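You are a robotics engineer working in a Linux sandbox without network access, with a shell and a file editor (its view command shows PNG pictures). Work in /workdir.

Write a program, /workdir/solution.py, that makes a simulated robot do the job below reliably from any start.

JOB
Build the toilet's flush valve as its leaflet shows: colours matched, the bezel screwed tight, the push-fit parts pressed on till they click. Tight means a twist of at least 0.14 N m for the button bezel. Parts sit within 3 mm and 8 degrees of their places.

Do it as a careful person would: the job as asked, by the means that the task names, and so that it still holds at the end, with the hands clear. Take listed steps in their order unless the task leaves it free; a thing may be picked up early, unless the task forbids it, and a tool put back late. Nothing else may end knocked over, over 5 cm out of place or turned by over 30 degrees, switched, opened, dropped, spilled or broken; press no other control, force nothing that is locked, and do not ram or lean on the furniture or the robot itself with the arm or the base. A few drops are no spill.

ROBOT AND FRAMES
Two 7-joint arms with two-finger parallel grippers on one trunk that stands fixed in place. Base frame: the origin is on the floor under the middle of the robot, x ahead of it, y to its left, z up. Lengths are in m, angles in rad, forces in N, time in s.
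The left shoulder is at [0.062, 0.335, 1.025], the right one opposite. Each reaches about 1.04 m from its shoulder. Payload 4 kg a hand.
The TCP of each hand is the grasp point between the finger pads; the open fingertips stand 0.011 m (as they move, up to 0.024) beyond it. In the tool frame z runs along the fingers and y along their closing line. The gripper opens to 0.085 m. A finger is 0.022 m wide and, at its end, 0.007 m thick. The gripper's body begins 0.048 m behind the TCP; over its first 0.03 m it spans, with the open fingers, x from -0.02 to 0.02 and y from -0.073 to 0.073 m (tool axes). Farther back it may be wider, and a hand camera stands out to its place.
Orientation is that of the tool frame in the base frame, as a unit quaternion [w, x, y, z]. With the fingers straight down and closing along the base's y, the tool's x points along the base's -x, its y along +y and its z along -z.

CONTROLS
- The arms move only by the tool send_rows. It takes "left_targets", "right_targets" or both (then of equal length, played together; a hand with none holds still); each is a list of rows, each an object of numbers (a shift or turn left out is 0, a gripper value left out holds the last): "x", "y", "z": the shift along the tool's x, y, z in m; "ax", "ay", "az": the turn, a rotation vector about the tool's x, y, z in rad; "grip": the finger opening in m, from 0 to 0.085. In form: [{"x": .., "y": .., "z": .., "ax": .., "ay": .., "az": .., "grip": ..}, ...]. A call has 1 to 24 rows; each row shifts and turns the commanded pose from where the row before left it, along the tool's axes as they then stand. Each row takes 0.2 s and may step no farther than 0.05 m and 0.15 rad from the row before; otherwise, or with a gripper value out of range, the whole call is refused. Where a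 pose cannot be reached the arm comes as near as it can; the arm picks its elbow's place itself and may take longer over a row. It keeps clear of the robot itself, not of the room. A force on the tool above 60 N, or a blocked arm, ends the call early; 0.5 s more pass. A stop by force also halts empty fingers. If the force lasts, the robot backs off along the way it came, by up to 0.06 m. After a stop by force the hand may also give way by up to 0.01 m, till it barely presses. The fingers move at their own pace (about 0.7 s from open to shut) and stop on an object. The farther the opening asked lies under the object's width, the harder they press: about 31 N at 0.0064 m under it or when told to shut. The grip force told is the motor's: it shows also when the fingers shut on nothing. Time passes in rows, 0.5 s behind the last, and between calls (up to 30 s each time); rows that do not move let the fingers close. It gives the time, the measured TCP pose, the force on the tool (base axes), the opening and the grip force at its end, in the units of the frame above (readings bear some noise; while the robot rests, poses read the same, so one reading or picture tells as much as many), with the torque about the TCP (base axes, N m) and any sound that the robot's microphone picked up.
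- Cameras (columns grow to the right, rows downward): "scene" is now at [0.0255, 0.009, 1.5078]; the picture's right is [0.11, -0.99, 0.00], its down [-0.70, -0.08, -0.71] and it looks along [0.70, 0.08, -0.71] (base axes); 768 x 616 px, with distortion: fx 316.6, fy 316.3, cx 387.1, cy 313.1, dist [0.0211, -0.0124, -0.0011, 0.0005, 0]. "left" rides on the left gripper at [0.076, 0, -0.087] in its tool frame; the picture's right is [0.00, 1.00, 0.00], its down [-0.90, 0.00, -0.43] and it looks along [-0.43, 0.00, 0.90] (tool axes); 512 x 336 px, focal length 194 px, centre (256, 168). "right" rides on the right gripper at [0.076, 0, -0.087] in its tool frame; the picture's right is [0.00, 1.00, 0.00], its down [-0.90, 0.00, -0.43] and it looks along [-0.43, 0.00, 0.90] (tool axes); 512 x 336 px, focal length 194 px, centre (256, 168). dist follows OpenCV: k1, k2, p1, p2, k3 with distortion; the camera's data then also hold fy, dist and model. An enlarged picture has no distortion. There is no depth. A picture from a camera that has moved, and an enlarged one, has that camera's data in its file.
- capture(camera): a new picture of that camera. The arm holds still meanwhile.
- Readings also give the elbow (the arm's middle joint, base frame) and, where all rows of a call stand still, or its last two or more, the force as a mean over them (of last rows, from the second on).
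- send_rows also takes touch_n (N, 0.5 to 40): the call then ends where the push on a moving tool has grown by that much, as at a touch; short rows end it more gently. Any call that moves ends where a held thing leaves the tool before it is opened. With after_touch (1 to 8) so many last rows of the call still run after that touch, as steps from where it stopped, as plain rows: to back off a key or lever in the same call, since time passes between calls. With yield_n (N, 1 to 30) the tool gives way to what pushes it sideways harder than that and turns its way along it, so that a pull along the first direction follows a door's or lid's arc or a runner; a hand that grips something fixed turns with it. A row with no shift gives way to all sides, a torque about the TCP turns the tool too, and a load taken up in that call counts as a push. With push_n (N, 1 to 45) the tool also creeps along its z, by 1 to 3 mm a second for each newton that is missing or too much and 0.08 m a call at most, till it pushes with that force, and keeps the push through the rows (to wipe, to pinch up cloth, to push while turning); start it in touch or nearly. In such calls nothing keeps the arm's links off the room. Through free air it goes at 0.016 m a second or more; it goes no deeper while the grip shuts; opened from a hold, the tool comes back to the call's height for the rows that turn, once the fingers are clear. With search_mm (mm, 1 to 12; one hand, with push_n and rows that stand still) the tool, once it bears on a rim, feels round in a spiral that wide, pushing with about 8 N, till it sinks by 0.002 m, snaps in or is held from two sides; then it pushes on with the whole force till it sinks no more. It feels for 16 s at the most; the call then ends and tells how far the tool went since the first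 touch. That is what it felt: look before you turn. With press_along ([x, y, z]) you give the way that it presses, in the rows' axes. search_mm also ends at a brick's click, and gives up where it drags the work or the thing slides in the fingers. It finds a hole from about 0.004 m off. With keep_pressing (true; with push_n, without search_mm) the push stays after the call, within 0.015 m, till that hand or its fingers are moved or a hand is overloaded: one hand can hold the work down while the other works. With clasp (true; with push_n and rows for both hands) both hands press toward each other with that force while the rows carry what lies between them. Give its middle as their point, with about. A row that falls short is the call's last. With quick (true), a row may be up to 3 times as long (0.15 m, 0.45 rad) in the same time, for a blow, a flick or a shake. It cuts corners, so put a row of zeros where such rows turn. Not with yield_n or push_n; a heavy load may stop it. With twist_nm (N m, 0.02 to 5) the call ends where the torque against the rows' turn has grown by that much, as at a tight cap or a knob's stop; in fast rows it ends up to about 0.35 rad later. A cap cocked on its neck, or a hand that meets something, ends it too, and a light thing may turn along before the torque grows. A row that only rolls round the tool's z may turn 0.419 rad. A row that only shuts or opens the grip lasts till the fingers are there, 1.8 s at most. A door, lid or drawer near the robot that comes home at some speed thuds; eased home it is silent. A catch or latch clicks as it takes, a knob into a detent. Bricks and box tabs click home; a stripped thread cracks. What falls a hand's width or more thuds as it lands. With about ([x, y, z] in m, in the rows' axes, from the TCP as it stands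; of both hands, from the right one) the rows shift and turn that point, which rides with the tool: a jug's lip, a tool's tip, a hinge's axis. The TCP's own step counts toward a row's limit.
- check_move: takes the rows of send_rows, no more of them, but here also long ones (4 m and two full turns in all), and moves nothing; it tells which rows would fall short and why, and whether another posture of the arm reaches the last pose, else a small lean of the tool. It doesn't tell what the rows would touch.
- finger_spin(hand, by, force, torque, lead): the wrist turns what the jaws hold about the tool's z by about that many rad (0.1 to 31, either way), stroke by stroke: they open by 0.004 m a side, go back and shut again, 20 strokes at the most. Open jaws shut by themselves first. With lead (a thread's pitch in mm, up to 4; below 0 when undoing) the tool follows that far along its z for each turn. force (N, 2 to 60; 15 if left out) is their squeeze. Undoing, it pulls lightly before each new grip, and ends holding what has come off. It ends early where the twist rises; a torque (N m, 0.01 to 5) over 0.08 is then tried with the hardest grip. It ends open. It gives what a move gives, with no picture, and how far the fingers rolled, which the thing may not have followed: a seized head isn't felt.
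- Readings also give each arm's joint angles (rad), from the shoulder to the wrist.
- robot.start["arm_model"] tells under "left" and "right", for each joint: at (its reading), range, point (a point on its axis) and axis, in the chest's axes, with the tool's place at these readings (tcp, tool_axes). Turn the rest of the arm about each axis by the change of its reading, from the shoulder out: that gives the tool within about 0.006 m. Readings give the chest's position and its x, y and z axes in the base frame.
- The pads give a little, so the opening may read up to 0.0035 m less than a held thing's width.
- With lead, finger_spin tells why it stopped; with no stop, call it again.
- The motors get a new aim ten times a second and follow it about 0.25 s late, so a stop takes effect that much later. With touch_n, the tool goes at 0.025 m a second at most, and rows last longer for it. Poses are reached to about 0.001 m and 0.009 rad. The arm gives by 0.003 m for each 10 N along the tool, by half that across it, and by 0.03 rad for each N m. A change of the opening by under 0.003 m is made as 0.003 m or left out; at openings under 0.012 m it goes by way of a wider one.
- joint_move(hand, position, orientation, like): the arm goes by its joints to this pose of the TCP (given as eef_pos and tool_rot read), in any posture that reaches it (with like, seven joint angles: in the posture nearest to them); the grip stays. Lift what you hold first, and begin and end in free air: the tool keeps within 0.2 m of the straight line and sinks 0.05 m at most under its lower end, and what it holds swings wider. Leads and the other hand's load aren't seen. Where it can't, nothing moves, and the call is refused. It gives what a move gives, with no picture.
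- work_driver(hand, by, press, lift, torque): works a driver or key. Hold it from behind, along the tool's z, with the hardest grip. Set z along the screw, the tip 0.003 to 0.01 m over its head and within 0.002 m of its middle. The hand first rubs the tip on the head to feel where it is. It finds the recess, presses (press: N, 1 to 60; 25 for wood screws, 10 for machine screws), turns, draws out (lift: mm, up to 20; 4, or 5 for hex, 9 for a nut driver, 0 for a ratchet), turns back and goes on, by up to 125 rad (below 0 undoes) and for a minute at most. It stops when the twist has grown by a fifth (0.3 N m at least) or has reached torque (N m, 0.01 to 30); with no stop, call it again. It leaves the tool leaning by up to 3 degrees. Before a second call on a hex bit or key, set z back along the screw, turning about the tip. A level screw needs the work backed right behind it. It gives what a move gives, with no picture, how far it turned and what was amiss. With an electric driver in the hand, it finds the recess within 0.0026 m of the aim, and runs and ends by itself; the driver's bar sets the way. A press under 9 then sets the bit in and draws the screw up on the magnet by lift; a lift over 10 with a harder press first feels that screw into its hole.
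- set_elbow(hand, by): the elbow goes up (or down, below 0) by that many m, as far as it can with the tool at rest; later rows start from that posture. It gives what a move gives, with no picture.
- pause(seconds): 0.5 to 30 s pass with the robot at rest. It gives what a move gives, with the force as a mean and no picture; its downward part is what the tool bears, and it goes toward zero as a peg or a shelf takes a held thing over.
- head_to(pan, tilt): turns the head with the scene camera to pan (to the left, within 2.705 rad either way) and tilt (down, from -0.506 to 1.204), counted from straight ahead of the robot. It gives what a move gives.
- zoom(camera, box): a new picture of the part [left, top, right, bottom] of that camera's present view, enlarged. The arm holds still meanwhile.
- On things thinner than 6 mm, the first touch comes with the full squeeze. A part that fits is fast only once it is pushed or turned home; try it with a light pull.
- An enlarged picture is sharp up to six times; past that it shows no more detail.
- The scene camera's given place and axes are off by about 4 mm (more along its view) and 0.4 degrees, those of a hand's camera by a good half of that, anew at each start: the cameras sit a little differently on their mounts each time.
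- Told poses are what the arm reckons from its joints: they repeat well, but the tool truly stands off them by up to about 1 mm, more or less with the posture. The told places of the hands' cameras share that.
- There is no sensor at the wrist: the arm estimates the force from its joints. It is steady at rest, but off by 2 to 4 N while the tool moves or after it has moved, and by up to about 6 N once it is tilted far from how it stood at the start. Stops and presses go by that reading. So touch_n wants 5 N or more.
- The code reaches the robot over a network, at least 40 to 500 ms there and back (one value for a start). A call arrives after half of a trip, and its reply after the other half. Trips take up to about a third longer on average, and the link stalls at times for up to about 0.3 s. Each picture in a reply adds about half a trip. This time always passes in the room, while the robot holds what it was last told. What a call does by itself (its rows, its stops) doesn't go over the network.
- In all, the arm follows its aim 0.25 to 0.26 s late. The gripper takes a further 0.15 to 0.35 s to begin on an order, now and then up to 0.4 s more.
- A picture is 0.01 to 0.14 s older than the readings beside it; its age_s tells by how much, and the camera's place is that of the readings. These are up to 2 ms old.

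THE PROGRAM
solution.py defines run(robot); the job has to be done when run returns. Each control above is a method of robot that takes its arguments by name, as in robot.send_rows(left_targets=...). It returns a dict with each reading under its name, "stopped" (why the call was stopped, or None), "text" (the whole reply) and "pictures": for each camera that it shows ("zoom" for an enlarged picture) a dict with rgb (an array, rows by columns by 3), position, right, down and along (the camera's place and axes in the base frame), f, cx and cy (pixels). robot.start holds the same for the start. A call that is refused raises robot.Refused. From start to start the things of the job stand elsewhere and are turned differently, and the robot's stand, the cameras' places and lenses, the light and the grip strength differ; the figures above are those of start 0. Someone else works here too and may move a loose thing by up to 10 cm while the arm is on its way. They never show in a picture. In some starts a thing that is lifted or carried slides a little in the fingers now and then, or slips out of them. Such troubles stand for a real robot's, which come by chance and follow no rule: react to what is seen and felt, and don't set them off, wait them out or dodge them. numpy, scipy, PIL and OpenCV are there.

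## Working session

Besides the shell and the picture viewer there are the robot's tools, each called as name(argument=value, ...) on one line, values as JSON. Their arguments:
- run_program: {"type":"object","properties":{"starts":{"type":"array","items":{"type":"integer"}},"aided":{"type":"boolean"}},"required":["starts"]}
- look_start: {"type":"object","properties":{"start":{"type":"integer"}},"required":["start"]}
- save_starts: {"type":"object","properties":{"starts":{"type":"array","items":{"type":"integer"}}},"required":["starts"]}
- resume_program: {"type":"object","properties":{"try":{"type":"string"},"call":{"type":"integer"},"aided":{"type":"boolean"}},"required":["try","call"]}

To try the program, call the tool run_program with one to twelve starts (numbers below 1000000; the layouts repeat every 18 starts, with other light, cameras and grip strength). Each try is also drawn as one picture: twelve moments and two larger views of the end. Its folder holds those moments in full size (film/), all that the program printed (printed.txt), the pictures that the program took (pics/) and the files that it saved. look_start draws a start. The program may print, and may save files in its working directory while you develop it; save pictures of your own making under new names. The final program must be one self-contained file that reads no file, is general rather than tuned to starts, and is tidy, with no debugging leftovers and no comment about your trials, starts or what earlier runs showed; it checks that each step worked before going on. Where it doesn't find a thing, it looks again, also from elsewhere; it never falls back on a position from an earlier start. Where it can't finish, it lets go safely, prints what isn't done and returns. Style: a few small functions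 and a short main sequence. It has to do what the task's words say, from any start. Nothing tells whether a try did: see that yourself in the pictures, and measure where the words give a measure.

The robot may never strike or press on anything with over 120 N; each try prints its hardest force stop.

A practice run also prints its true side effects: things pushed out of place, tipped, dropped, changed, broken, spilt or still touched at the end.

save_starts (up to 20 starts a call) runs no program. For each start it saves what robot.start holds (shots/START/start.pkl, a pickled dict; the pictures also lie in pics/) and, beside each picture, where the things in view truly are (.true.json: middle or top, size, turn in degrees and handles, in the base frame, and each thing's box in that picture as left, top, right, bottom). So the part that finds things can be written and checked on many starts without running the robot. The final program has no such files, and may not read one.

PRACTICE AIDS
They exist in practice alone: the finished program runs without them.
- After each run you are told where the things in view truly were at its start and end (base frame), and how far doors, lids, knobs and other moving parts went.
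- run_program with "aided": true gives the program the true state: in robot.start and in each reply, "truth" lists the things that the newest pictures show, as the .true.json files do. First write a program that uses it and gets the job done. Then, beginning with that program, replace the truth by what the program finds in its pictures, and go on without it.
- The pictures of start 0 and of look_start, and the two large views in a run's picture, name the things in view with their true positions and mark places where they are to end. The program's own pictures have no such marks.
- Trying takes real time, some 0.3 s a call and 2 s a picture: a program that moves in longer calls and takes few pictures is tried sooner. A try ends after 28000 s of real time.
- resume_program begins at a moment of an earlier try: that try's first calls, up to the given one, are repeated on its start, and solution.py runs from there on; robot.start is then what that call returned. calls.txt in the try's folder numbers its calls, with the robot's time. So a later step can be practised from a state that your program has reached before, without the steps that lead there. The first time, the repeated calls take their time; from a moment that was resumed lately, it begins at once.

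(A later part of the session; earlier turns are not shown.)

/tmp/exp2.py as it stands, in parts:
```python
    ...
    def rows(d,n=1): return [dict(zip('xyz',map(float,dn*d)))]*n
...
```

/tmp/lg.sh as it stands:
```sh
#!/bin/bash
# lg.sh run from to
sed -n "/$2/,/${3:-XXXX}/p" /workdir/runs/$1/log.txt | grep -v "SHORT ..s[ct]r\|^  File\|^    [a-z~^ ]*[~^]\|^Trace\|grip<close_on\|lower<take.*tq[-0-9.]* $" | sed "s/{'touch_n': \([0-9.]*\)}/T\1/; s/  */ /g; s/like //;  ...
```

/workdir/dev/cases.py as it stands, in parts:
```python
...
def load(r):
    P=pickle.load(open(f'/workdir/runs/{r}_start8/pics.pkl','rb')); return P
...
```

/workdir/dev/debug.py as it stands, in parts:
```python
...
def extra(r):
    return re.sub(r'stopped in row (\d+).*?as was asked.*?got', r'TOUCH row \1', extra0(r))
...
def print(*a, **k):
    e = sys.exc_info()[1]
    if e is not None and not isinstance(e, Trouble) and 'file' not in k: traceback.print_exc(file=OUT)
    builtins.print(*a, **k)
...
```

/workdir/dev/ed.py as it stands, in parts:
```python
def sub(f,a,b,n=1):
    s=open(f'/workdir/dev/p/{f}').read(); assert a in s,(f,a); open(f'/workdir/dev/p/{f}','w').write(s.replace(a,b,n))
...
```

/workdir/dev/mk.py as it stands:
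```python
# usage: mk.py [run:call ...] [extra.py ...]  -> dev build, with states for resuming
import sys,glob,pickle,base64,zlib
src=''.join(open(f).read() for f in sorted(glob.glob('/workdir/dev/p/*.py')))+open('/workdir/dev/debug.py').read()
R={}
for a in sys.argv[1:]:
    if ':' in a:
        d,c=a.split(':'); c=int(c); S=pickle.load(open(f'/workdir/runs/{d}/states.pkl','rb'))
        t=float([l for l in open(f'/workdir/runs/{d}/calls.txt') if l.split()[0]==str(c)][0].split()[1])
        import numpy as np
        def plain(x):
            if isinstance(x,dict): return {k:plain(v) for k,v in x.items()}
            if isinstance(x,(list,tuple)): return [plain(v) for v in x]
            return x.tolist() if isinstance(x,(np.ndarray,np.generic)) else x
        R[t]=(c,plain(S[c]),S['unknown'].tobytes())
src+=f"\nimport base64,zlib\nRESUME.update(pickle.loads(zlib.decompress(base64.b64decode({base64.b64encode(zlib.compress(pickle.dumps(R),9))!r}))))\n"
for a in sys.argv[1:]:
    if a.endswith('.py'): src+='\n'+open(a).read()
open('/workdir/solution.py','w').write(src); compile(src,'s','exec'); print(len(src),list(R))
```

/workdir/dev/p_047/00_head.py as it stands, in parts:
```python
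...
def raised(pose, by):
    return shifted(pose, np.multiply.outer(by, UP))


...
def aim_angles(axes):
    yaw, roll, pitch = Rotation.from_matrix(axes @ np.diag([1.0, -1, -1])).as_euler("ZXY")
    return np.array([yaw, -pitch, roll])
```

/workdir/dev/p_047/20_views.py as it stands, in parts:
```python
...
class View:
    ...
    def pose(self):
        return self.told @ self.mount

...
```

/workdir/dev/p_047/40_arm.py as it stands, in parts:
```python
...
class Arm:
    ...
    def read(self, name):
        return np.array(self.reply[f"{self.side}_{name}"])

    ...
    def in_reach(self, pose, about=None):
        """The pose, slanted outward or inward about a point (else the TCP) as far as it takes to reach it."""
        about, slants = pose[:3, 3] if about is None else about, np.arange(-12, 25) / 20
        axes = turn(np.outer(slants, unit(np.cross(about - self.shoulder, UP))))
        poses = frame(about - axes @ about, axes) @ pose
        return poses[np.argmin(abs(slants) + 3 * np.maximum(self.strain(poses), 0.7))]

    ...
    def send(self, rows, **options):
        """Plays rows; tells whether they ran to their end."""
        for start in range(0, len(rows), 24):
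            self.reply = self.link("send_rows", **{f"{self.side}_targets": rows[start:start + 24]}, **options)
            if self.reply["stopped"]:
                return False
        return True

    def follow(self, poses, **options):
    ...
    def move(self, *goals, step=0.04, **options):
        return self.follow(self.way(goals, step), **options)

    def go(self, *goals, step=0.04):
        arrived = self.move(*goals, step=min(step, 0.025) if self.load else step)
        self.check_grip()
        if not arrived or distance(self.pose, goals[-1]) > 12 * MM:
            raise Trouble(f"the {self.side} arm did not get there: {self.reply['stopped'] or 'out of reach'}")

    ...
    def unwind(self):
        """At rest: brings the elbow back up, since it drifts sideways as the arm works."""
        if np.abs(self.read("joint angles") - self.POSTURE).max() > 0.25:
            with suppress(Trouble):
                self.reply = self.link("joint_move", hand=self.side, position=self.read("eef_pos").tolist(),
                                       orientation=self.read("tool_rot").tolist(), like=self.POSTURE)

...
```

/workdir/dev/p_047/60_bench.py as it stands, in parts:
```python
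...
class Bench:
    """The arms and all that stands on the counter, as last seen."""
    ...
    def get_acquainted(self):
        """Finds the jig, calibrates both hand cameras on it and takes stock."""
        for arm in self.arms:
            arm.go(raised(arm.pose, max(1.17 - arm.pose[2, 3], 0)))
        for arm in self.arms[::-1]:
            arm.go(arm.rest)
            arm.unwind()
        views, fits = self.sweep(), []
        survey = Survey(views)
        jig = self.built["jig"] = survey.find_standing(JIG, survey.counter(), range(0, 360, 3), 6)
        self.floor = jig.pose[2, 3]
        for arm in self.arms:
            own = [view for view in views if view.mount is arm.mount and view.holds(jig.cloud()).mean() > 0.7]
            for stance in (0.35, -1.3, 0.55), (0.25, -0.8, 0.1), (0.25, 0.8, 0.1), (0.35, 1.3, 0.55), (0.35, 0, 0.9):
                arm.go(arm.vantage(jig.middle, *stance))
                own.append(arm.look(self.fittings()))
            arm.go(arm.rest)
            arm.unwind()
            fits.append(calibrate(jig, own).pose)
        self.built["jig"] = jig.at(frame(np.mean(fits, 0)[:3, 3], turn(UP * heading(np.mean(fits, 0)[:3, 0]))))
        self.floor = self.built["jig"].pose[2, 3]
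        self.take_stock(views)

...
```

```bash
cd /workdir && /tmp/lg.sh 048_start19 "== head" "== bezel" 200 | head -30; echo; /tmp/lg.sh 048_start19 "== large button" "== small button" 200; echo;  /tmp/lg.sh 048_start19 "== stop of the green" "== tube" 260
```

```text
== head call 212 cpu 101
 plan 3.6 left aim[-0.5 0.3 -0. ] flaw 3.0 w0.057 
 pic49 look_over head 0.69 moved [ 0.5 -0.4 -0. ] err[-2. -0.8 -1.6] tilt 0.0/0 yaw 61.4/62.0
 plan 3.6 left aim[-0.5 0.3 -0. ] flaw 3.0 w0.057 
 pic50 look_over head 0.67 moved [ 0.1 -0.3 0. ] err[-1.8 -1.1 -1.6] tilt 0.0/0 yaw 61.3/62.0
 [227] t396 cross<travel z77.2 w49.3 f[ 0.5 1.3 -0.4] stopped in row 1 (left hand): the held thing left the tool
 TROUBLE 227 ['check_grip', 'cross', 'travel'] the fingers do not hold it
 unwind right [-2.1 0.7 -2.5 1.9 0.6 1.4 -0.4] [-0.3 -0.4 0.2 1.9 -0.1 1.2 0.4] [ 0.336 -0.417 1.168]
 pic69 see_jig jig 0.52 moved [-0.4 -0. 0. ] err[-1.1 0.6 -1.2] tilt 0.0/0 yaw 100.0/100.0
 pic70 see_seated head 0.14 moved [-0.2 0.5 -0.4] err[ 38.7 -414.9 115. ] tilt 0.5/2 yaw 106.4/62.0
 TROUBLE 295 ['see_seated', 'inspect', 'inspect'] it does not show on its seat
 pic71 see_jig jig 0.55 moved [-0.2 0.4 0. ] err[-1.3 1. -1.2] tilt 0.0/0 yaw 99.9/100.0
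 pic72 see_seated head 0.15 moved [ 0.9 -0.2 2.4] err[ 39.5 -415.3 117.8] tilt 3.4/2 yaw 110.7/62.0
 TROUBLE 300 ['see_seated', 'inspect', 'inspect'] it does not show on its seat
 pic73 see_jig jig 0.54 moved [ 0.4 -0.3 0. ] err[-1. 0.7 -1.2] tilt 0.0/0 yaw 99.9/100.0
 pic74 see_seated head 0.17 moved [-3.4 2.2 -1.7] err[ 35.9 -413.4 113.7] tilt 13.5/2 yaw 99.7/62.0
 TROUBLE 305 ['see_seated', 'inspect', 'inspect'] it does not show on its seat
 TROUBLE 305 ['inspect', 'inspect', 'look_again'] it is not on the jig
 stock err[-1. 0.7 -1.2] tilt 0.0/0 yaw 99.9/100.0 []
== head call 305 cpu 157
 plan 3.7 left aim[-0.49 0.3 -0. ] flaw 3.0 w0.057 
 pic75 look_over head 0.70 moved [-0.4 -0.6 0. ] err[-2.3 -1.2 -2.6] tilt 0.0/2 yaw 62.3/62.0
 plan 3.7 left aim[-0.48 0.3 -0. ] flaw 3.0 w0.057 
 pic76 look_over head 0.66 moved [ 0.3 -0.3 0. ] err[-2. -1.5 -2.6] tilt 0.0/2 yaw 62.4/62.0
 pic77 see_load head 0.62 moved [-0. 1.1 -0.4] err[-2.1 -0.4 -2.6] tilt 16.8/16 yaw 103.1/103.0
 pic78 see_jig jig 0.48 moved [-0.7 -0.4 -0. ] err[-1.7 0.3 -1.2] tilt 0.0/0 yaw 99.9/100.0
 pic79 see_load head 0.56 moved [-0.2 0.1 0. ] err[-2.6 0.4 -0.9] tilt 3.3/3 yaw 105.6/106.0
 pic79 line_up cage 0.51 moved [-0.3 0.5 -0. ] err[-2. 0.8 -1.7] tilt 0.0/0
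 pic80 see_load head 0.60 moved [-0.2 -0.1 0. ] err[-2. 0.4 -1.8] tilt 0.6/1 yaw 105.1/105.0
 pic80 line_up cage 0.46 moved [ 0. -0.2 -0. ] err[-2. 0.6 -1.7] tilt 0.0/0

== large button call 641 cpu 196
 plan 4.1 right aim[ 0.17 -0.3 0. ] flaw 2.1 w0.025 
 pic143 look_over large button 0.67 moved [-0.9 -1. 0. ] err[-3.2 -0.1 -1.6] tilt 0.0/0
 plan 4.1 right aim[-0. -0.3 0. ] flaw 2.1 w0.025 
 pic144 look_over large button 0.69 moved [-0.5 0.3 0. ] err[-3.7 0.2 -1.6] tilt 0.0/0
 pic145 see_load large button 0.69 moved [-1.4 0.7 -0.4] err[ 0.2 4.1 -1.7] tilt 17.4/17
 pic146 see_jig jig 0.50 moved [-0.8 0.8 0. ] err[-1.5 0.5 -1.2] tilt 0.0/0 yaw 99.7/100.0
 pic147 see_load large button 0.58 moved [-0.3 -0.2 -0.2] err[-0.3 3.3 -2.2] tilt 0.5/2
 pic147 line_up blue rod 0.52 moved [0.2 0.1 0. ] err[-1.1 2. -1.7] tilt 0.0/0
 slide_on seated z191.4 aim[-1.93 -0.27 -0. ] mouth 12
 [669] t1064 lower<slide_on T10 z203.3 w24.4 f[1.2 1.3 2.2] TOUCH row 6
 [674] t1069 lower<slide_on T10 z203.1 w24.4 f[ 0.4 -1.4 1. ] TOUCH row 6
 [679] t1074 lower<slide_on T10 z204.8 w24.4 f[0.6 0.7 2. ] TOUCH row 5
 [684] t1079 lower<slide_on T10 z204.6 w24.4 f[ 1.4 -0.8 1.2] TOUCH row 6
 [689] t1084 lower<slide_on T10 z204.8 w24.4 f[0.5 0.4 0.8] TOUCH row 7
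 [694] t1089 lower<slide_on T10 z204.7 w24.4 f[ 1.8 -1.1 -0.2] TOUCH row 6
 [699] t1094 lower<slide_on T10 z204.8 w24.4 f[0.2 0.7 2.4] TOUCH row 6
 in: False off [-0.1 -1.4 18.8]
 pic148 see_load large button 0.66 moved [-0.1 -1. -0.1] err[ 0.2 2.8 -1.6] tilt 14.7/15
 pic149 see_jig jig 0.50 moved [-0. 0. 0.] err[-1.3 0.6 -1.2] tilt 0.0/0 yaw 99.7/100.0
 pic150 see_load large button 0.51 moved [-0.5 -1.3 -2.6] err[-0.7 2.2 -1.1] tilt 6.9/8
 pic150 line_up blue rod 0.43 moved [-0.4 -0.1 0. ] err[-1.5 1.9 -1.7] tilt 0.0/0
 pic151 see_load large button 0.52 moved [-0.2 0. -0. ] err[-1.2 3.1 -1. ] tilt 0.4/1
 pic151 line_up blue rod 0.37 moved [-0.2 -0.3 0. ] err[-1.7 1.6 -1.7] tilt 0.0/0
 slide_on seated z193.7 aim[-1.75 -0.45 -0. ] mouth 12
 [716] t1117 lower<slide_on T10 z195.6 w24.4 f[ 2.4 -0.4 6.4] 
 in: True off [-0.4 0.9 1.8]
 [718] PRESS press_in_grip 8(2,-2)z-0.9SNAP 6(1,-1)z-0.9
 pic152 see_jig jig 0.42 moved [0.4 0.1 0. ] err[-1.5 0.4 -1.2] tilt 0.0/0 yaw 99.5/100.0
 pic153 see_seated large button 0.80 moved [-0.4 0. 0. ] err[-1.7 1.8 -1.6] tilt 0.0/0
 rise 0.0
== small button call 725 cpu 208

== stop of the green float call 862 cpu 239
 plan 3.5 right aim[ 1.05 0.3 -0. ] flaw 1.4 w0.016 
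 pic182 look_over stop 0.79 moved [-0.9 -0.5 0. ] err[-1.2 0.7 -1.5] tilt 0.0/0
 plan 3.5 right aim[ 0.87 0.3 -0. ] flaw 1.4 w0.016 
 pic183 look_over stop 0.83 moved [-0.1 -0.2 0. ] err[-1.3 0.5 -1.5] tilt 0.0/0
 pic184 see_load stop 0.73 moved [-2.1 0.4 -0.4] err[-1.7 -1.1 -2.8] tilt 13.7/15
 pic185 see_jig jig 0.47 moved [-0.2 0.6 -0. ] err[-0.7 0.3 -1.2] tilt 0.0/0 yaw 99.6/100.0
 pic186 see_load stop 0.74 moved [-0.3 0.2 -0. ] err[-1.8 -0.4 -1.6] tilt 0.5/1
 pic186 line_up jig 0.36 moved [-0.4 -0. 0. ] err[-1.1 0.3 -1.2] tilt 0.0/0 yaw 99.6/100.0
 slide_on seated z117.7 aim[1.22 0.3 0.01] mouth 9
 [889] t1382 lower<slide_on T10 z124.6 w16.0 f[-1. -1.8 0.2] TOUCH row 6
 [894] t1387 lower<slide_on T10 z125.4 w16.0 f[ 0.7 0.1 -0.9] TOUCH row 6
 [899] t1392 lower<slide_on T10 z122.9 w15.7 f[-0.2 0.7 5.9] 
 in: True off [0.8 2. 5.1]
 [904] PRESS press_in_grip 13(-3,-1)z-0.7 14(-4,-2)z-2.6 17(-2,-1)z-2.7 21(-3,-1)z-2.8 10(-2,-0)z-2.8
 SHORT ['withdraw', 'press_in_grip'] right [-0.8 -0.8 -6.8] 0.0 [ 0.291 0.702 0.023 1.162 -0.291 1.115 1.052] 
 pic187 see_load stop 0.52 moved [-0.1 -0.5 0.1] err[-0.6 -0.4 -3.6] tilt 16.9/26
 pic188 see_jig jig 0.47 moved [-1.2 -0.8 -0. ] err[-1.1 1.5 -1.2] tilt 0.0/0 yaw 98.8/99.0
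 pic189 see_load stop 0.44 moved [-0.3 -0.1 0. ] err[-2.1 0.5 -3.2] tilt 0.8/17
 pic189 line_up jig 0.40 moved [-0.6 -0.2 0. ] err[-1.7 1.3 -1.2] tilt 0.0/0 yaw 98.8/99.0
 slide_on seated z117.5 aim[1.2 0.36 0.01] mouth 9
 [918] t1415 lower<slide_on T10 z119.9 w15.7 f[ 0.4 -1.7 5.4] 
 in: True off [-0.3 0.5 2.4]
 [924] PRESS press_in_grip 9(-1,-2)z-0.1 13(-2,-2)z-0.2 17(-2,-3)z-0.3 19(-2,-2)z-0.5 22(-1,-2)z-0.7 6(-0,0)z-0.8
 SHORT ['withdraw', 'press_in_grip'] right [-0.8 0.5 -5.7] 0.0 [ 0.267 0.675 0.021 1.23 -0.351 1.056 1.091] 
 pic190 see_load stop 0.50 moved [-0.3 -0.2 0. ] err[-1.2 -0.8 -4. ] tilt 17.5/25
 pic191 see_jig jig 0.47 moved [ 0. -1.5 0. ] err[-0.6 0.8 -1.2] tilt 0.0/0 yaw 98.2/98.0
 pic192 see_load stop 0.52 moved [ 0.3 -0.6 0.1] err[-1.4 0. -2.8] tilt 5.1/13
 pic192 line_up jig 0.36 moved [-0.9 -0.7 -0. ] err[-1.5 0.1 -1.2] tilt 0.0/0 yaw 98.2/98.0
 pic193 see_load stop 0.63 moved [-0. 0.1 0.1] err[-1.9 0.5 -2.9] tilt 2.7/7
 pic193 line_up jig 0.43 moved [0.5 0.5 0. ] err[-1. 0.6 -1.2] tilt 0.0/0 yaw 98.2/98.0
 slide_on seated z116.4 aim[1.19 0.54 0.01] mouth 9
 [941] t1443 lower<slide_on T10 z121.3 w15.1 f[1.2 0.1 1.8] TOUCH row 6
 in: True off [ 0.3 -0.1 4.9]
 [946] PRESS press_in_grip 5(-0,0)z0.4 8(-3,-1)z0.3 12(-3,-1)z0.3 5(2,-0)z-6.4SNAP 0(-0,-0)z-6.4
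 pic194 see_jig jig 0.46 moved [-0.2 -0.7 0. ] err[-1.2 -0.1 -1.2] tilt 0.0/0 yaw 98.2/98.0
 pic195 see_seated stop 0.69 moved [-0.1 -0.4 0.1] err[-1.7 0.2 -2.2] tilt 0.4/0
 rise 0.1
== tube call 953 cpu 251
```

```bash
cd /workdir && head -16 runs/048_start23/calls.txt | cut -c1-250; python - <<'E'
import pickle,glob,numpy as np
for s in range(18):
    try: d=pickle.load(open(f'shots/{s}/start.pkl','rb'))
    except Exception as e: print(s,e); continue
    print(s,np.round(d['left_eef_pos'],3),np.round(d['right_eef_pos'],3),np.round(d['left_joint angles'],2),np.round(d['right_joint angles'],2))
E
```

```text
1 1.2 s pause
2 1.6 s capture
3 3.0 s pause
4 3.2 s capture
5 4.8 s send_rows
6 5.7 s send_rows
7 6.8 s send_rows
8 12.4 s send_rows
9 17.4 s send_rows
10 23.0 s send_rows
11 24.5 s send_rows
12 32.8 s joint_move
13 33.7 s send_rows
14 34.8 s send_rows
15 35.8 s send_rows
16 36.8 s send_rows
0 [0.362 0.103 1.151] [ 0.416 -0.197  1.09 ] [ 0.47  0.16 -0.21  1.35  0.04  1.64  2.46] [-0.5   0.36 -1.21  1.51  0.34  1.5   2.43]
1 [0.449 0.097 1.118] [ 0.454 -0.3    1.082] [ 0.3   0.36 -0.38  1.21  0.13  1.59  2.49] [-0.79  0.58 -1.49  1.49  0.58  1.6   2.48]
2 [0.372 0.06  1.128] [ 0.394 -0.236  1.156] [0.71 0.24 0.   1.32 0.   1.58 2.43] [-0.56  0.17 -1.    1.4   0.14  1.64  2.72]
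3 [0.451 0.091 1.087] [ 0.448 -0.309  1.115] [ 0.29  0.38 -0.4   1.28  0.15  1.5   2.47] [-0.82  0.57 -1.56  1.41  0.58  1.7   2.48]
4 [0.44  0.134 1.129] [ 0.451 -0.303  1.088] [ 0.08  0.33 -0.59  1.26  0.18  1.61  2.5 ] [-0.81  0.58 -1.52  1.48  0.58  1.62  2.48]
5 [0.371 0.06  1.175] [ 0.457 -0.395  1.076] [ 0.7   0.24 -0.02  1.16  0.    1.73  2.43] [ 0.66  0.35  1.17  1.54 -0.32  1.47 -2.62]
6 [0.351 0.136 1.173] [ 0.437 -0.145  1.139] [ 0.55  0.09 -0.04  1.35  0.    1.7   2.55] [ 0.06  0.3  -0.59  1.25  0.17  1.63  2.53]
7 [0.354 0.126 1.174] [ 0.395 -0.236  1.127] [ 0.59  0.11 -0.02  1.33  0.    1.7   2.54] [-0.77  0.33 -1.43  1.49  0.33  1.6   2.5 ]
8 [0.355 0.126 1.18 ] [ 0.428 -0.169  1.132] [ 0.48  0.12 -0.14  1.31  0.02  1.72  2.52] [-0.03  0.26 -0.6   1.33  0.14  1.6   2.59]
9 [0.456 0.057 1.156] [ 0.36  -0.287  1.167] [ 0.48  0.43 -0.22  0.96  0.09  1.75  2.48] [ 1.9  -0.42  1.18  1.52  0.39  1.77  2.47]
10 [0.444 0.121 1.136] [ 0.397 -0.232  1.13 ] [ 0.16  0.34 -0.52  1.2   0.17  1.64  2.5 ] [-0.74  0.37 -1.47  1.47  0.37  1.63  2.45]
11 [0.438 0.139 1.127] [ 0.396 -0.234  1.158] [ 0.02  0.33 -0.67  1.27  0.2   1.6   2.49] [-0.54  0.18 -0.99  1.39  0.14  1.65  2.71]
12 [0.46  0.014 1.168] [ 0.432 -0.426  1.13 ] [ 0.66  0.52 -0.01  0.78  0.    1.85  2.47] [ 0.57  0.24  1.09  1.43 -0.21  1.6  -2.64]
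13 [0.353 0.13  1.156] [ 0.436 -0.145  1.127] [ 0.49  0.1  -0.12  1.4   0.01  1.64  2.53] [ 0.03  0.31 -0.62  1.29  0.18  1.6   2.52]
14 [0.459 0.025 1.166] [ 0.488 -0.496  1.089] [ 0.64  0.49 -0.03  0.82  0.01  1.83  2.48] [ 0.2   0.44  0.92  1.31 -0.34  1.56 -2.46]
15 [0.421 0.186 1.125] [ 0.404 -0.221  1.123] [-0.13  0.23 -0.67  1.39  0.14  1.56  2.62] [-0.68  0.38 -1.42  1.47  0.38  1.61  2.42]
16 [0.459 0.031 1.182] [ 0.402 -0.421  1.159] [ 0.58  0.5  -0.14  0.76  0.07  1.88  2.46] [ 0.89  0.28  1.57  1.43 -0.29  1.71 -2.5 ]
17 [0.439 0.139 1.127] [ 0.366 -0.279  1.168] [ 0.06  0.32 -0.59  1.27  0.18  1.6   2.52] [ 1.94 -0.39  1.24  1.5   0.38  1.76  2.48]
```

```bash
cd /workdir && cat dev/ed.py && python - <<'E'
exec(open('dev/ed.py').read())
sub('40_arm','''        """Plays rows; tells whether they ran to their end."""
        for start in range(0, len(rows), 24):
            self.reply = self.link("send_rows", **{f"{self.side}_targets": rows[start:start + 24]}, **options)
            if self.reply["stopped"]:
                return False
        return True
''','''        """Plays rows, as far as the arm can reach. Tells whether nothing stopped it."""
        for start in range(0, len(rows), 24):
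            self.reply = self.link("send_rows", **{f"{self.side}_targets": rows[start:start + 24]}, **options)
            if self.reply["stopped"] or "out of reach" in self.reply["text"]:
                break
        return not self.reply["stopped"]
''')
sub('60_bench','''            arm.go(raised(arm.pose, max(1.17 - arm.pose[2, 3], 0)))
''','''            arm.move(arm.in_reach(raised(arm.pose, max(1.17 - arm.pose[2, 3], 0))))
''')
E
grep -l "out of reach" runs/04*/log.txt; grep -h "out of reach" runs/04[0-7]*/log.txt | cut -c1-330 | head
cat > dev/exp7.py <<'E'
def _run(robot):
    b = Bench(robot); out = [np.round(a.pose[:3, 3], 2) for a in b.arms]
    for arm in b.arms:
        arm.move(arm.in_reach(raised(arm.pose, max(1.17 - arm.pose[2, 3], 0)))); out.append((round(float(arm.pose[2,3]),3), aim_angles(arm.pose[:3,:3]).round(2)[1:], 'out of reach' in arm.reply['text']))
    for arm in b.arms[::-1]:
        try: arm.go(arm.rest)
        except Trouble as t: out.append(str(t)+extra(arm.reply))
        arm.unwind(); out.append(float(np.abs(arm.read('joint angles') - arm.POSTURE).max().round(2)))
    print(*out)
E
python dev/mk.py dev/exp7.py
```

```text
def sub(f,a,b,n=1):
    s=open(f'/workdir/dev/p/{f}').read(); assert a in s,(f,a); open(f'/workdir/dev/p/{f}','w').write(s.replace(a,b,n))
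def cut(f,a,b,new):
    """replace from marker a up to (not including) marker b (None: end)"""
    s=open(f'/workdir/dev/p/{f}').read(); i=s.index(a); j=len(s) if b is None else s.index(b,i+1); open(f'/workdir/dev/p/{f}','w').write(s[:i]+new+s[j:])
runs/047_start48/log.txt
runs/048_start23/log.txt
    SHORT ['get_acquainted', 'acq'] left [-1.1  0.7 -7.9] 2.0 [ 0.572  0.777 -0.002  0.311  0.     2.049  2.569] left hand out of reach, approached as far as the arm can: row 2 (row 2: joint 6 at its end (1 is at the shoulder); short by 0.008 m and 0.0 rad)
91905 []Traceback (most recent call last):
  File "<stdin>", line 2, in <module>
  File "<string>", line 2, in sub
FileNotFoundError: [Errno 2] No such file or directory: '/workdir/dev/p/40_arm'
```

```bash
cd /workdir && python - <<'E'
exec(open('dev/ed.py').read())
sub('40_arm.py','''        """Plays rows; tells whether they ran to their end."""
        for start in range(0, len(rows), 24):
            self.reply = self.link("send_rows", **{f"{self.side}_targets": rows[start:start + 24]}, **options)
            if self.reply["stopped"]:
                return False
        return True
''','''        """Plays rows, as far as the arm can reach. Tells whether nothing stopped it."""
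        for start in range(0, len(rows), 24):
            self.reply = self.link("send_rows", **{f"{self.side}_targets": rows[start:start + 24]}, **options)
            if self.reply["stopped"] or "out of reach" in self.reply["text"]:
                break
        return not self.reply["stopped"]
''')
sub('60_bench.py','''            arm.go(raised(arm.pose, max(1.17 - arm.pose[2, 3], 0)))
''','''            arm.move(arm.in_reach(raised(arm.pose, max(1.17 - arm.pose[2, 3], 0))))
''')
E
python dev/mk.py dev/exp7.py
```

```text
92001 []
```

run_program(starts=[23,48,66,68,70,59,63,77], aided=true)

```text
start 23: the program ran to its end; ended at 38 s after 12 calls; force stops 0; side effects: none; picture: runs/049_start23/film.png
truly, at the start (base frame, m): flush valve outlet middle [0.589, -0.031, 0.876], turned 113.0 degrees; seal washer middle [0.508, 0.186, 0.843], turned -94.0 degrees; lift piston middle [0.615, 0.265, 0.873], turned -94.0 degrees; blue float middle [0.563, -0.231, 0.85], turned -143.0 degrees; blue push rod middle [0.679, -0.471, 0.833], turned -32.0 degrees; green float middle [0.57, -0.335, 0.847], turned 6.0 degrees; green push rod middle [0.472, -0.508, 0.852], turned -147.0 degrees; valve cage middle [0.62, 0.349, 0.882], turned -94.0 degrees; valve head middle [0.532, 0.349, 0.849], turned 99.0 degrees; button bezel middle [0.513, 0.271, 0.841], turned -94.0 degrees; overflow tube middle [0.623, 0.155, 0.879], turned 0.0 degrees; overflow funnel middle [0.624, -0.34, 0.85], turned 176.0 degrees; float stop middle [0.519, -0.301, 0.838], turned -124.0 degrees; float stop middle [0.588, -0.388, 0.838], turned -34.0 degrees; large flush button middle [0.648, -0.389, 0.842], turned 8.0 degrees; small flush button middle [0.577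, -0.472, 0.842], turned 149.0 degrees
truly, at the end (base frame, m): flush valve outlet middle [0.589, -0.031, 0.876], turned 113.0 degrees; seal washer middle [0.508, 0.186, 0.843], turned -94.0 degrees; lift piston middle [0.615, 0.265, 0.873], turned -94.0 degrees; blue float middle [0.563, -0.231, 0.85], turned -143.0 degrees; blue push rod middle [0.679, -0.471, 0.833], turned -32.0 degrees; green float middle [0.57, -0.335, 0.847], turned 6.0 degrees; green push rod middle [0.472, -0.508, 0.852], turned -147.0 degrees; valve cage middle [0.62, 0.349, 0.882], turned -94.0 degrees; valve head middle [0.532, 0.349, 0.849], turned 99.0 degrees; button bezel middle [0.513, 0.271, 0.841], turned -94.0 degrees; overflow tube middle [0.623, 0.155, 0.879], turned 0.0 degrees; overflow funnel middle [0.624, -0.34, 0.85], turned 176.0 degrees; float stop middle [0.519, -0.301, 0.838], turned -124.0 degrees; float stop middle [0.588, -0.388, 0.838], turned -34.0 degrees; large flush button middle [0.648, -0.389, 0.842], turned 8.0 degrees; small flush button middle [0.577, -0.472, 0.842], turned 149.0 degrees
[0.54 0.   1.07] [ 0.41 -0.35  1.14] (1.17, array([-0.21,  0.14]), False) (1.17, array([-0., -0.]), False) 0.01 0.16
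MB 92 cpu 0 pics 0 last

start 48: the program ran to its end; ended at 21 s after 11 calls; force stops 0; side effects: none; picture: runs/049_start48/film.png
truly, at the start (base frame, m): flush valve outlet middle [0.515, -0.033, 0.876], turned -129.0 degrees; seal washer middle [0.478, 0.187, 0.843], turned -91.0 degrees; lift piston middle [0.566, 0.248, 0.873], turned -42.0 degrees; blue float middle [0.574, -0.386, 0.854], turned -90.0 degrees; blue push rod middle [0.524, -0.397, 0.852], turned 40.0 degrees; green float middle [0.518, -0.24, 0.843], turned 100.0 degrees; green push rod middle [0.448, -0.415, 0.852], turned -109.0 degrees; valve cage middle [0.582, 0.356, 0.882], turned -91.0 degrees; valve head middle [0.48, 0.357, 0.849], turned -91.0 degrees; button bezel middle [0.479, 0.272, 0.841], turned -91.0 degrees; overflow tube middle [0.58, 0.186, 0.879], turned -91.0 degrees; overflow funnel middle [0.463, -0.23, 0.846], turned 86.0 degrees; float stop middle [0.526, -0.354, 0.838], turned -57.0 degrees; float stop middle [0.46, -0.367, 0.838], turned -39.0 degrees; large flush button middle [0.523, -0.507, 0.842], turned 0.0 degrees; small flush button middle [0.457, -0.502, 0.842], turned 165.0 degrees
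truly, at the end (base frame, m): flush valve outlet middle [0.515, -0.033, 0.876], turned -129.0 degrees; seal washer middle [0.478, 0.187, 0.843], turned -91.0 degrees; lift piston middle [0.566, 0.248, 0.873], turned -42.0 degrees; blue float middle [0.574, -0.386, 0.854], turned -90.0 degrees; blue push rod middle [0.524, -0.397, 0.852], turned 40.0 degrees; green float middle [0.518, -0.24, 0.843], turned 100.0 degrees; green push rod middle [0.448, -0.415, 0.852], turned -109.0 degrees; valve cage middle [0.582, 0.356, 0.882], turned -91.0 degrees; valve head middle [0.48, 0.357, 0.849], turned -91.0 degrees; button bezel middle [0.479, 0.272, 0.841], turned -91.0 degrees; overflow tube middle [0.58, 0.186, 0.879], turned -91.0 degrees; overflow funnel middle [0.463, -0.23, 0.846], turned 86.0 degrees; float stop middle [0.526, -0.354, 0.838], turned -57.0 degrees; float stop middle [0.46, -0.367, 0.838], turned -39.0 degrees; large flush button middle [0.523, -0.507, 0.842], turned 0.0 degrees; small flush button middle [0.457, -0.502, 0.842], turned 165.0 degrees
[0.54 0.02 1.11] [ 0.34 -0.31  1.17] (1.17, array([-0.21,  0.14]), False) (1.17, array([-0.,  0.]), False) 0.01 0.04
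MB 92 cpu 0 pics 0 last

start 66: the program ran to its end; ended at 25 s after 11 calls; force stops 0; side effects: none; picture: runs/049_start66/film.png
truly, at the start (base frame, m): flush valve outlet middle [0.515, -0.033, 0.876], turned -129.0 degrees; seal washer middle [0.478, 0.187, 0.843], turned -91.0 degrees; lift piston middle [0.566, 0.248, 0.873], turned -42.0 degrees; blue float middle [0.574, -0.386, 0.854], turned -90.0 degrees; blue push rod middle [0.524, -0.397, 0.852], turned 40.0 degrees; green float middle [0.518, -0.24, 0.843], turned 100.0 degrees; green push rod middle [0.448, -0.415, 0.852], turned -109.0 degrees; valve cage middle [0.582, 0.356, 0.882], turned -91.0 degrees; valve head middle [0.48, 0.357, 0.849], turned -91.0 degrees; button bezel middle [0.479, 0.272, 0.841], turned -91.0 degrees; overflow tube middle [0.58, 0.186, 0.879], turned -91.0 degrees; overflow funnel middle [0.463, -0.23, 0.846], turned 86.0 degrees; float stop middle [0.526, -0.354, 0.838], turned -57.0 degrees; float stop middle [0.46, -0.367, 0.838], turned -39.0 degrees; large flush button middle [0.523, -0.507, 0.842], turned 0.0 degrees; small flush button middle [0.457, -0.502, 0.842], turned 165.0 degrees
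truly, at the end (base frame, m): flush valve outlet middle [0.515, -0.033, 0.876], turned -129.0 degrees; seal washer middle [0.478, 0.187, 0.843], turned -91.0 degrees; lift piston middle [0.566, 0.248, 0.873], turned -42.0 degrees; blue float middle [0.574, -0.386, 0.854], turned -90.0 degrees; blue push rod middle [0.524, -0.397, 0.852], turned 40.0 degrees; green float middle [0.518, -0.24, 0.843], turned 100.0 degrees; green push rod middle [0.448, -0.415, 0.852], turned -109.0 degrees; valve cage middle [0.582, 0.356, 0.882], turned -91.0 degrees; valve head middle [0.48, 0.357, 0.849], turned -91.0 degrees; button bezel middle [0.479, 0.272, 0.841], turned -91.0 degrees; overflow tube middle [0.58, 0.186, 0.879], turned -91.0 degrees; overflow funnel middle [0.463, -0.23, 0.846], turned 86.0 degrees; float stop middle [0.526, -0.354, 0.838], turned -57.0 degrees; float stop middle [0.46, -0.367, 0.838], turned -39.0 degrees; large flush button middle [0.523, -0.507, 0.842], turned 0.0 degrees; small flush button middle [0.457, -0.502, 0.842], turned 165.0 degrees
[0.54 0.03 1.12] [ 0.44 -0.41  1.13] (1.17, array([-0.17,  0.11]), False) (1.17, array([-0.,  0.]), False) 0.01 0.03
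MB 92 cpu 0 pics 0 last

start 68: the program ran to its end; ended at 20 s after 11 calls; force stops 0; side effects: none; picture: runs/049_start68/film.png
truly, at the start (base frame, m): flush valve outlet middle [0.678, -0.08, 0.876], turned 127.0 degrees; seal washer middle [0.599, 0.166, 0.843], turned -96.0 degrees; lift piston middle [0.709, 0.241, 0.873], turned -96.0 degrees; blue float middle [0.716, -0.376, 0.854], turned -18.0 degrees; blue push rod middle [0.75, -0.483, 0.852], turned -33.0 degrees; green float middle [0.653, -0.321, 0.847], turned -10.0 degrees; green push rod middle [0.746, -0.423, 0.852], turned 156.0 degrees; valve cage middle [0.718, 0.325, 0.882], turned -96.0 degrees; valve head middle [0.616, 0.336, 0.849], turned -96.0 degrees; button bezel middle [0.608, 0.251, 0.841], turned -96.0 degrees; overflow tube middle [0.677, 0.146, 0.879], turned -39.0 degrees; overflow funnel middle [0.724, -0.298, 0.85], turned -90.0 degrees; float stop middle [0.71, -0.245, 0.834], turned 37.0 degrees; float stop middle [0.601, -0.247, 0.834], turned 157.0 degrees; large flush button middle [0.607, -0.473, 0.842], turned 165.0 degrees; valve body tray middle [0.658, 0.246, 0.838], turned -96.0 degrees
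truly, at the end (base frame, m): flush valve outlet middle [0.678, -0.08, 0.876], turned 127.0 degrees; seal washer middle [0.599, 0.166, 0.843], turned -96.0 degrees; lift piston middle [0.709, 0.241, 0.873], turned -96.0 degrees; blue float middle [0.716, -0.376, 0.854], turned -18.0 degrees; blue push rod middle [0.75, -0.483, 0.852], turned -33.0 degrees; green float middle [0.653, -0.321, 0.847], turned -10.0 degrees; green push rod middle [0.746, -0.423, 0.852], turned 156.0 degrees; valve cage middle [0.718, 0.325, 0.882], turned -96.0 degrees; valve head middle [0.616, 0.336, 0.849], turned -96.0 degrees; button bezel middle [0.608, 0.251, 0.841], turned -96.0 degrees; overflow tube middle [0.677, 0.146, 0.879], turned -39.0 degrees; overflow funnel middle [0.724, -0.298, 0.85], turned -90.0 degrees; float stop middle [0.71, -0.245, 0.834], turned 37.0 degrees; float stop middle [0.601, -0.247, 0.834], turned 157.0 degrees; large flush button middle [0.607, -0.473, 0.842], turned 165.0 degrees; small flush button middle [0.676, -0.505, 0.842], turned 167.0 degrees
[0.54 0.03 1.08] [ 0.35 -0.3   1.17] (1.169, array([-0.17,  0.11]), False) (1.17, array([-0.,  0.]), False) 0.01 0.03
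MB 92 cpu 0 pics 0 last

start 70: the program ran to its end; ended at 21 s after 11 calls; force stops 0; side effects: none; picture: runs/049_start70/film.png
truly, at the start (base frame, m): flush valve outlet middle [0.554, -0.055, 0.876], turned -123.0 degrees; seal washer middle [0.51, 0.15, 0.843], turned -89.0 degrees; lift piston middle [0.574, 0.221, 0.873], turned -165.0 degrees; blue float middle [0.572, -0.377, 0.854], turned -11.0 degrees; blue push rod middle [0.502, -0.509, 0.852], turned 94.0 degrees; green float middle [0.542, -0.31, 0.847], turned -3.0 degrees; green push rod middle [0.55, -0.503, 0.852], turned -71.0 degrees; valve cage middle [0.604, 0.139, 0.882], turned -29.0 degrees; valve head middle [0.524, 0.331, 0.849], turned -70.0 degrees; button bezel middle [0.508, 0.235, 0.841], turned -89.0 degrees; overflow tube middle [0.639, 0.211, 0.879], turned -128.0 degrees; overflow funnel middle [0.63, -0.33, 0.85], turned -99.0 degrees; float stop middle [0.57, -0.234, 0.834], turned -119.0 degrees; float stop middle [0.499, -0.379, 0.838], turned -99.0 degrees; large flush button middle [0.536, -0.421, 0.842], turned -4.0 degrees; small flush button middle [0.575, -0.428, 0.842], turned 155.0 degrees
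truly, at the end (base frame, m): flush valve outlet middle [0.554, -0.055, 0.876], turned -123.0 degrees; seal washer middle [0.51, 0.15, 0.843], turned -89.0 degrees; lift piston middle [0.574, 0.221, 0.873], turned -165.0 degrees; blue float middle [0.572, -0.377, 0.854], turned -11.0 degrees; blue push rod middle [0.502, -0.509, 0.852], turned 94.0 degrees; green float middle [0.542, -0.31, 0.847], turned -3.0 degrees; green push rod middle [0.55, -0.503, 0.852], turned -71.0 degrees; valve cage middle [0.604, 0.139, 0.882], turned -29.0 degrees; valve head middle [0.524, 0.331, 0.849], turned -70.0 degrees; button bezel middle [0.508, 0.235, 0.841], turned -89.0 degrees; overflow tube middle [0.639, 0.211, 0.879], turned -128.0 degrees; overflow funnel middle [0.63, -0.33, 0.85], turned -99.0 degrees; float stop middle [0.57, -0.234, 0.834], turned -119.0 degrees; float stop middle [0.499, -0.379, 0.838], turned -99.0 degrees; large flush button middle [0.536, -0.421, 0.842], turned -4.0 degrees; small flush button middle [0.575, -0.428, 0.842], turned 155.0 degrees
[ 0.46 -0.02  1.15] [ 0.42 -0.46  1.16] (1.171, array([-0.08,  0.06]), False) (1.17, array([-0.,  0.]), False) 0.01 0.11
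MB 92 cpu 0 pics 0 last

start 59: the program ran to its end; ended at 36 s after 12 calls; force stops 0; side effects: none; picture: runs/049_start59/film.png
truly, at the start (base frame, m): flush valve outlet middle [0.589, -0.031, 0.876], turned 113.0 degrees; seal washer middle [0.508, 0.186, 0.843], turned -94.0 degrees; lift piston middle [0.615, 0.265, 0.873], turned -94.0 degrees; blue float middle [0.563, -0.231, 0.85], turned -143.0 degrees; blue push rod middle [0.679, -0.471, 0.833], turned -32.0 degrees; green float middle [0.57, -0.335, 0.847], turned 6.0 degrees; green push rod middle [0.472, -0.508, 0.852], turned -147.0 degrees; valve cage middle [0.62, 0.349, 0.882], turned -94.0 degrees; valve head middle [0.532, 0.349, 0.849], turned 99.0 degrees; button bezel middle [0.513, 0.271, 0.841], turned -94.0 degrees; overflow tube middle [0.623, 0.155, 0.879], turned 0.0 degrees; overflow funnel middle [0.624, -0.34, 0.85], turned 176.0 degrees; float stop middle [0.519, -0.301, 0.838], turned -124.0 degrees; float stop middle [0.588, -0.388, 0.838], turned -34.0 degrees; large flush button middle [0.648, -0.389, 0.842], turned 8.0 degrees; small flush button middle [0.577, -0.472, 0.842], turned 149.0 degrees
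truly, at the end (base frame, m): flush valve outlet middle [0.589, -0.031, 0.876], turned 113.0 degrees; seal washer middle [0.508, 0.186, 0.843], turned -94.0 degrees; lift piston middle [0.615, 0.265, 0.873], turned -94.0 degrees; blue float middle [0.563, -0.231, 0.85], turned -143.0 degrees; blue push rod middle [0.679, -0.471, 0.833], turned -32.0 degrees; green float middle [0.57, -0.335, 0.847], turned 6.0 degrees; green push rod middle [0.472, -0.508, 0.852], turned -147.0 degrees; valve cage middle [0.62, 0.349, 0.882], turned -94.0 degrees; valve head middle [0.532, 0.349, 0.849], turned 99.0 degrees; button bezel middle [0.513, 0.271, 0.841], turned -94.0 degrees; overflow tube middle [0.623, 0.155, 0.879], turned 0.0 degrees; overflow funnel middle [0.624, -0.34, 0.85], turned 176.0 degrees; float stop middle [0.519, -0.301, 0.838], turned -124.0 degrees; float stop middle [0.588, -0.388, 0.838], turned -34.0 degrees; large flush button middle [0.648, -0.389, 0.842], turned 8.0 degrees; small flush button middle [0.577, -0.472, 0.842], turned 149.0 degrees
[ 0.54 -0.    1.12] [ 0.4  -0.37  1.16] (1.169, array([-0.2 ,  0.14]), False) (1.17, array([-0., -0.]), False) 0.01 0.17
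MB 92 cpu 0 pics 0 last

start 63: the program ran to its end; ended at 24 s after 12 calls; force stops 0; side effects: none; picture: runs/049_start63/film.png
truly, at the start (base frame, m): flush valve outlet middle [0.603, 0.029, 0.876], turned 73.0 degrees; seal washer middle [0.572, 0.279, 0.843], turned -89.0 degrees; lift piston middle [0.674, 0.365, 0.873], turned -89.0 degrees; blue float middle [0.596, -0.268, 0.854], turned 12.0 degrees; blue push rod middle [0.689, -0.273, 0.852], turned -118.0 degrees; green float middle [0.609, -0.2, 0.847], turned -90.0 degrees; green push rod middle [0.544, -0.38, 0.852], turned 107.0 degrees; valve cage middle [0.685, 0.438, 0.86], turned 45.0 degrees; valve head middle [0.571, 0.449, 0.849], turned -89.0 degrees; button bezel middle [0.563, 0.367, 0.841], turned 87.0 degrees; overflow tube middle [0.674, 0.28, 0.879], turned -89.0 degrees; overflow funnel middle [0.672, -0.22, 0.85], turned -28.0 degrees; float stop middle [0.552, -0.215, 0.838], turned -90.0 degrees; float stop middle [0.589, -0.131, 0.834], turned 116.0 degrees; large flush button middle [0.675, -0.399, 0.842], turned -79.0 degrees; small flush button middle [0.611, -0.375, 0.842], turned -114.0 degrees
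truly, at the end (base frame, m): flush valve outlet middle [0.603, 0.029, 0.876], turned 73.0 degrees; seal washer middle [0.572, 0.279, 0.843], turned -89.0 degrees; lift piston middle [0.674, 0.365, 0.873], turned -89.0 degrees; blue float middle [0.596, -0.268, 0.854], turned 12.0 degrees; blue push rod middle [0.689, -0.273, 0.852], turned -118.0 degrees; green float middle [0.609, -0.2, 0.847], turned -90.0 degrees; green push rod middle [0.544, -0.38, 0.852], turned 107.0 degrees; valve cage middle [0.685, 0.438, 0.86], turned 45.0 degrees; valve head middle [0.571, 0.449, 0.849], turned -89.0 degrees; button bezel middle [0.563, 0.367, 0.841], turned 87.0 degrees; overflow tube middle [0.674, 0.28, 0.879], turned -89.0 degrees; overflow funnel middle [0.672, -0.22, 0.85], turned -28.0 degrees; float stop middle [0.552, -0.215, 0.838], turned -90.0 degrees; float stop middle [0.589, -0.131, 0.834], turned 116.0 degrees; large flush button middle [0.675, -0.399, 0.842], turned -79.0 degrees; small flush button middle [0.611, -0.375, 0.842], turned -114.0 degrees
[0.45 0.11 1.12] [ 0.4  -0.23  1.16] (1.17, array([-0.,  0.]), False) (1.17, array([-0.,  0.]), False) 0.02 0.02
MB 92 cpu 0 pics 0 last

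start 77: the program ran to its end; ended at 23 s after 11 calls; force stops 0; side effects: none; picture: runs/049_start77/film.png
truly, at the start (base frame, m): flush valve outlet middle [0.588, -0.031, 0.876], turned 113.0 degrees; seal washer middle [0.508, 0.186, 0.843], turned -94.0 degrees; lift piston middle [0.615, 0.264, 0.873], turned -94.0 degrees; blue float middle [0.563, -0.231, 0.85], turned -143.0 degrees; blue push rod middle [0.679, -0.471, 0.833], turned -32.0 degrees; green float middle [0.57, -0.335, 0.847], turned 6.0 degrees; green push rod middle [0.472, -0.508, 0.852], turned -147.0 degrees; valve cage middle [0.62, 0.349, 0.882], turned -94.0 degrees; valve head middle [0.532, 0.349, 0.849], turned 99.0 degrees; button bezel middle [0.513, 0.271, 0.841], turned -94.0 degrees; overflow tube middle [0.623, 0.155, 0.879], turned 0.0 degrees; overflow funnel middle [0.624, -0.34, 0.85], turned 176.0 degrees; float stop middle [0.519, -0.301, 0.838], turned -124.0 degrees; float stop middle [0.588, -0.388, 0.838], turned -34.0 degrees; large flush button middle [0.647, -0.389, 0.842], turned 8.0 degrees; small flush button middle [0.577, -0.472, 0.842], turned 149.0 degrees
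truly, at the end (base frame, m): flush valve outlet middle [0.588, -0.031, 0.876], turned 113.0 degrees; seal washer middle [0.508, 0.186, 0.843], turned -94.0 degrees; lift piston middle [0.615, 0.264, 0.873], turned -94.0 degrees; blue float middle [0.563, -0.231, 0.85], turned -143.0 degrees; blue push rod middle [0.679, -0.471, 0.833], turned -32.0 degrees; green float middle [0.57, -0.335, 0.847], turned 6.0 degrees; green push rod middle [0.472, -0.508, 0.852], turned -147.0 degrees; valve cage middle [0.62, 0.349, 0.882], turned -94.0 degrees; valve head middle [0.532, 0.349, 0.849], turned 99.0 degrees; button bezel middle [0.513, 0.271, 0.841], turned -94.0 degrees; overflow tube middle [0.623, 0.155, 0.879], turned 0.0 degrees; overflow funnel middle [0.624, -0.34, 0.85], turned 176.0 degrees; float stop middle [0.519, -0.301, 0.838], turned -124.0 degrees; float stop middle [0.588, -0.388, 0.838], turned -34.0 degrees; large flush button middle [0.647, -0.389, 0.842], turned 8.0 degrees; small flush button middle [0.577, -0.472, 0.842], turned 149.0 degrees
[0.46 0.04 1.18] [ 0.41 -0.44  1.11] (1.183, array([-0.,  0.]), False) (1.17, array([-0.,  0.]), False) 0.01 0.1
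MB 92 cpu 0 pics 0 last
```

```bash
cd /workdir && python dev/mk.py
```

```text
91440 []
```

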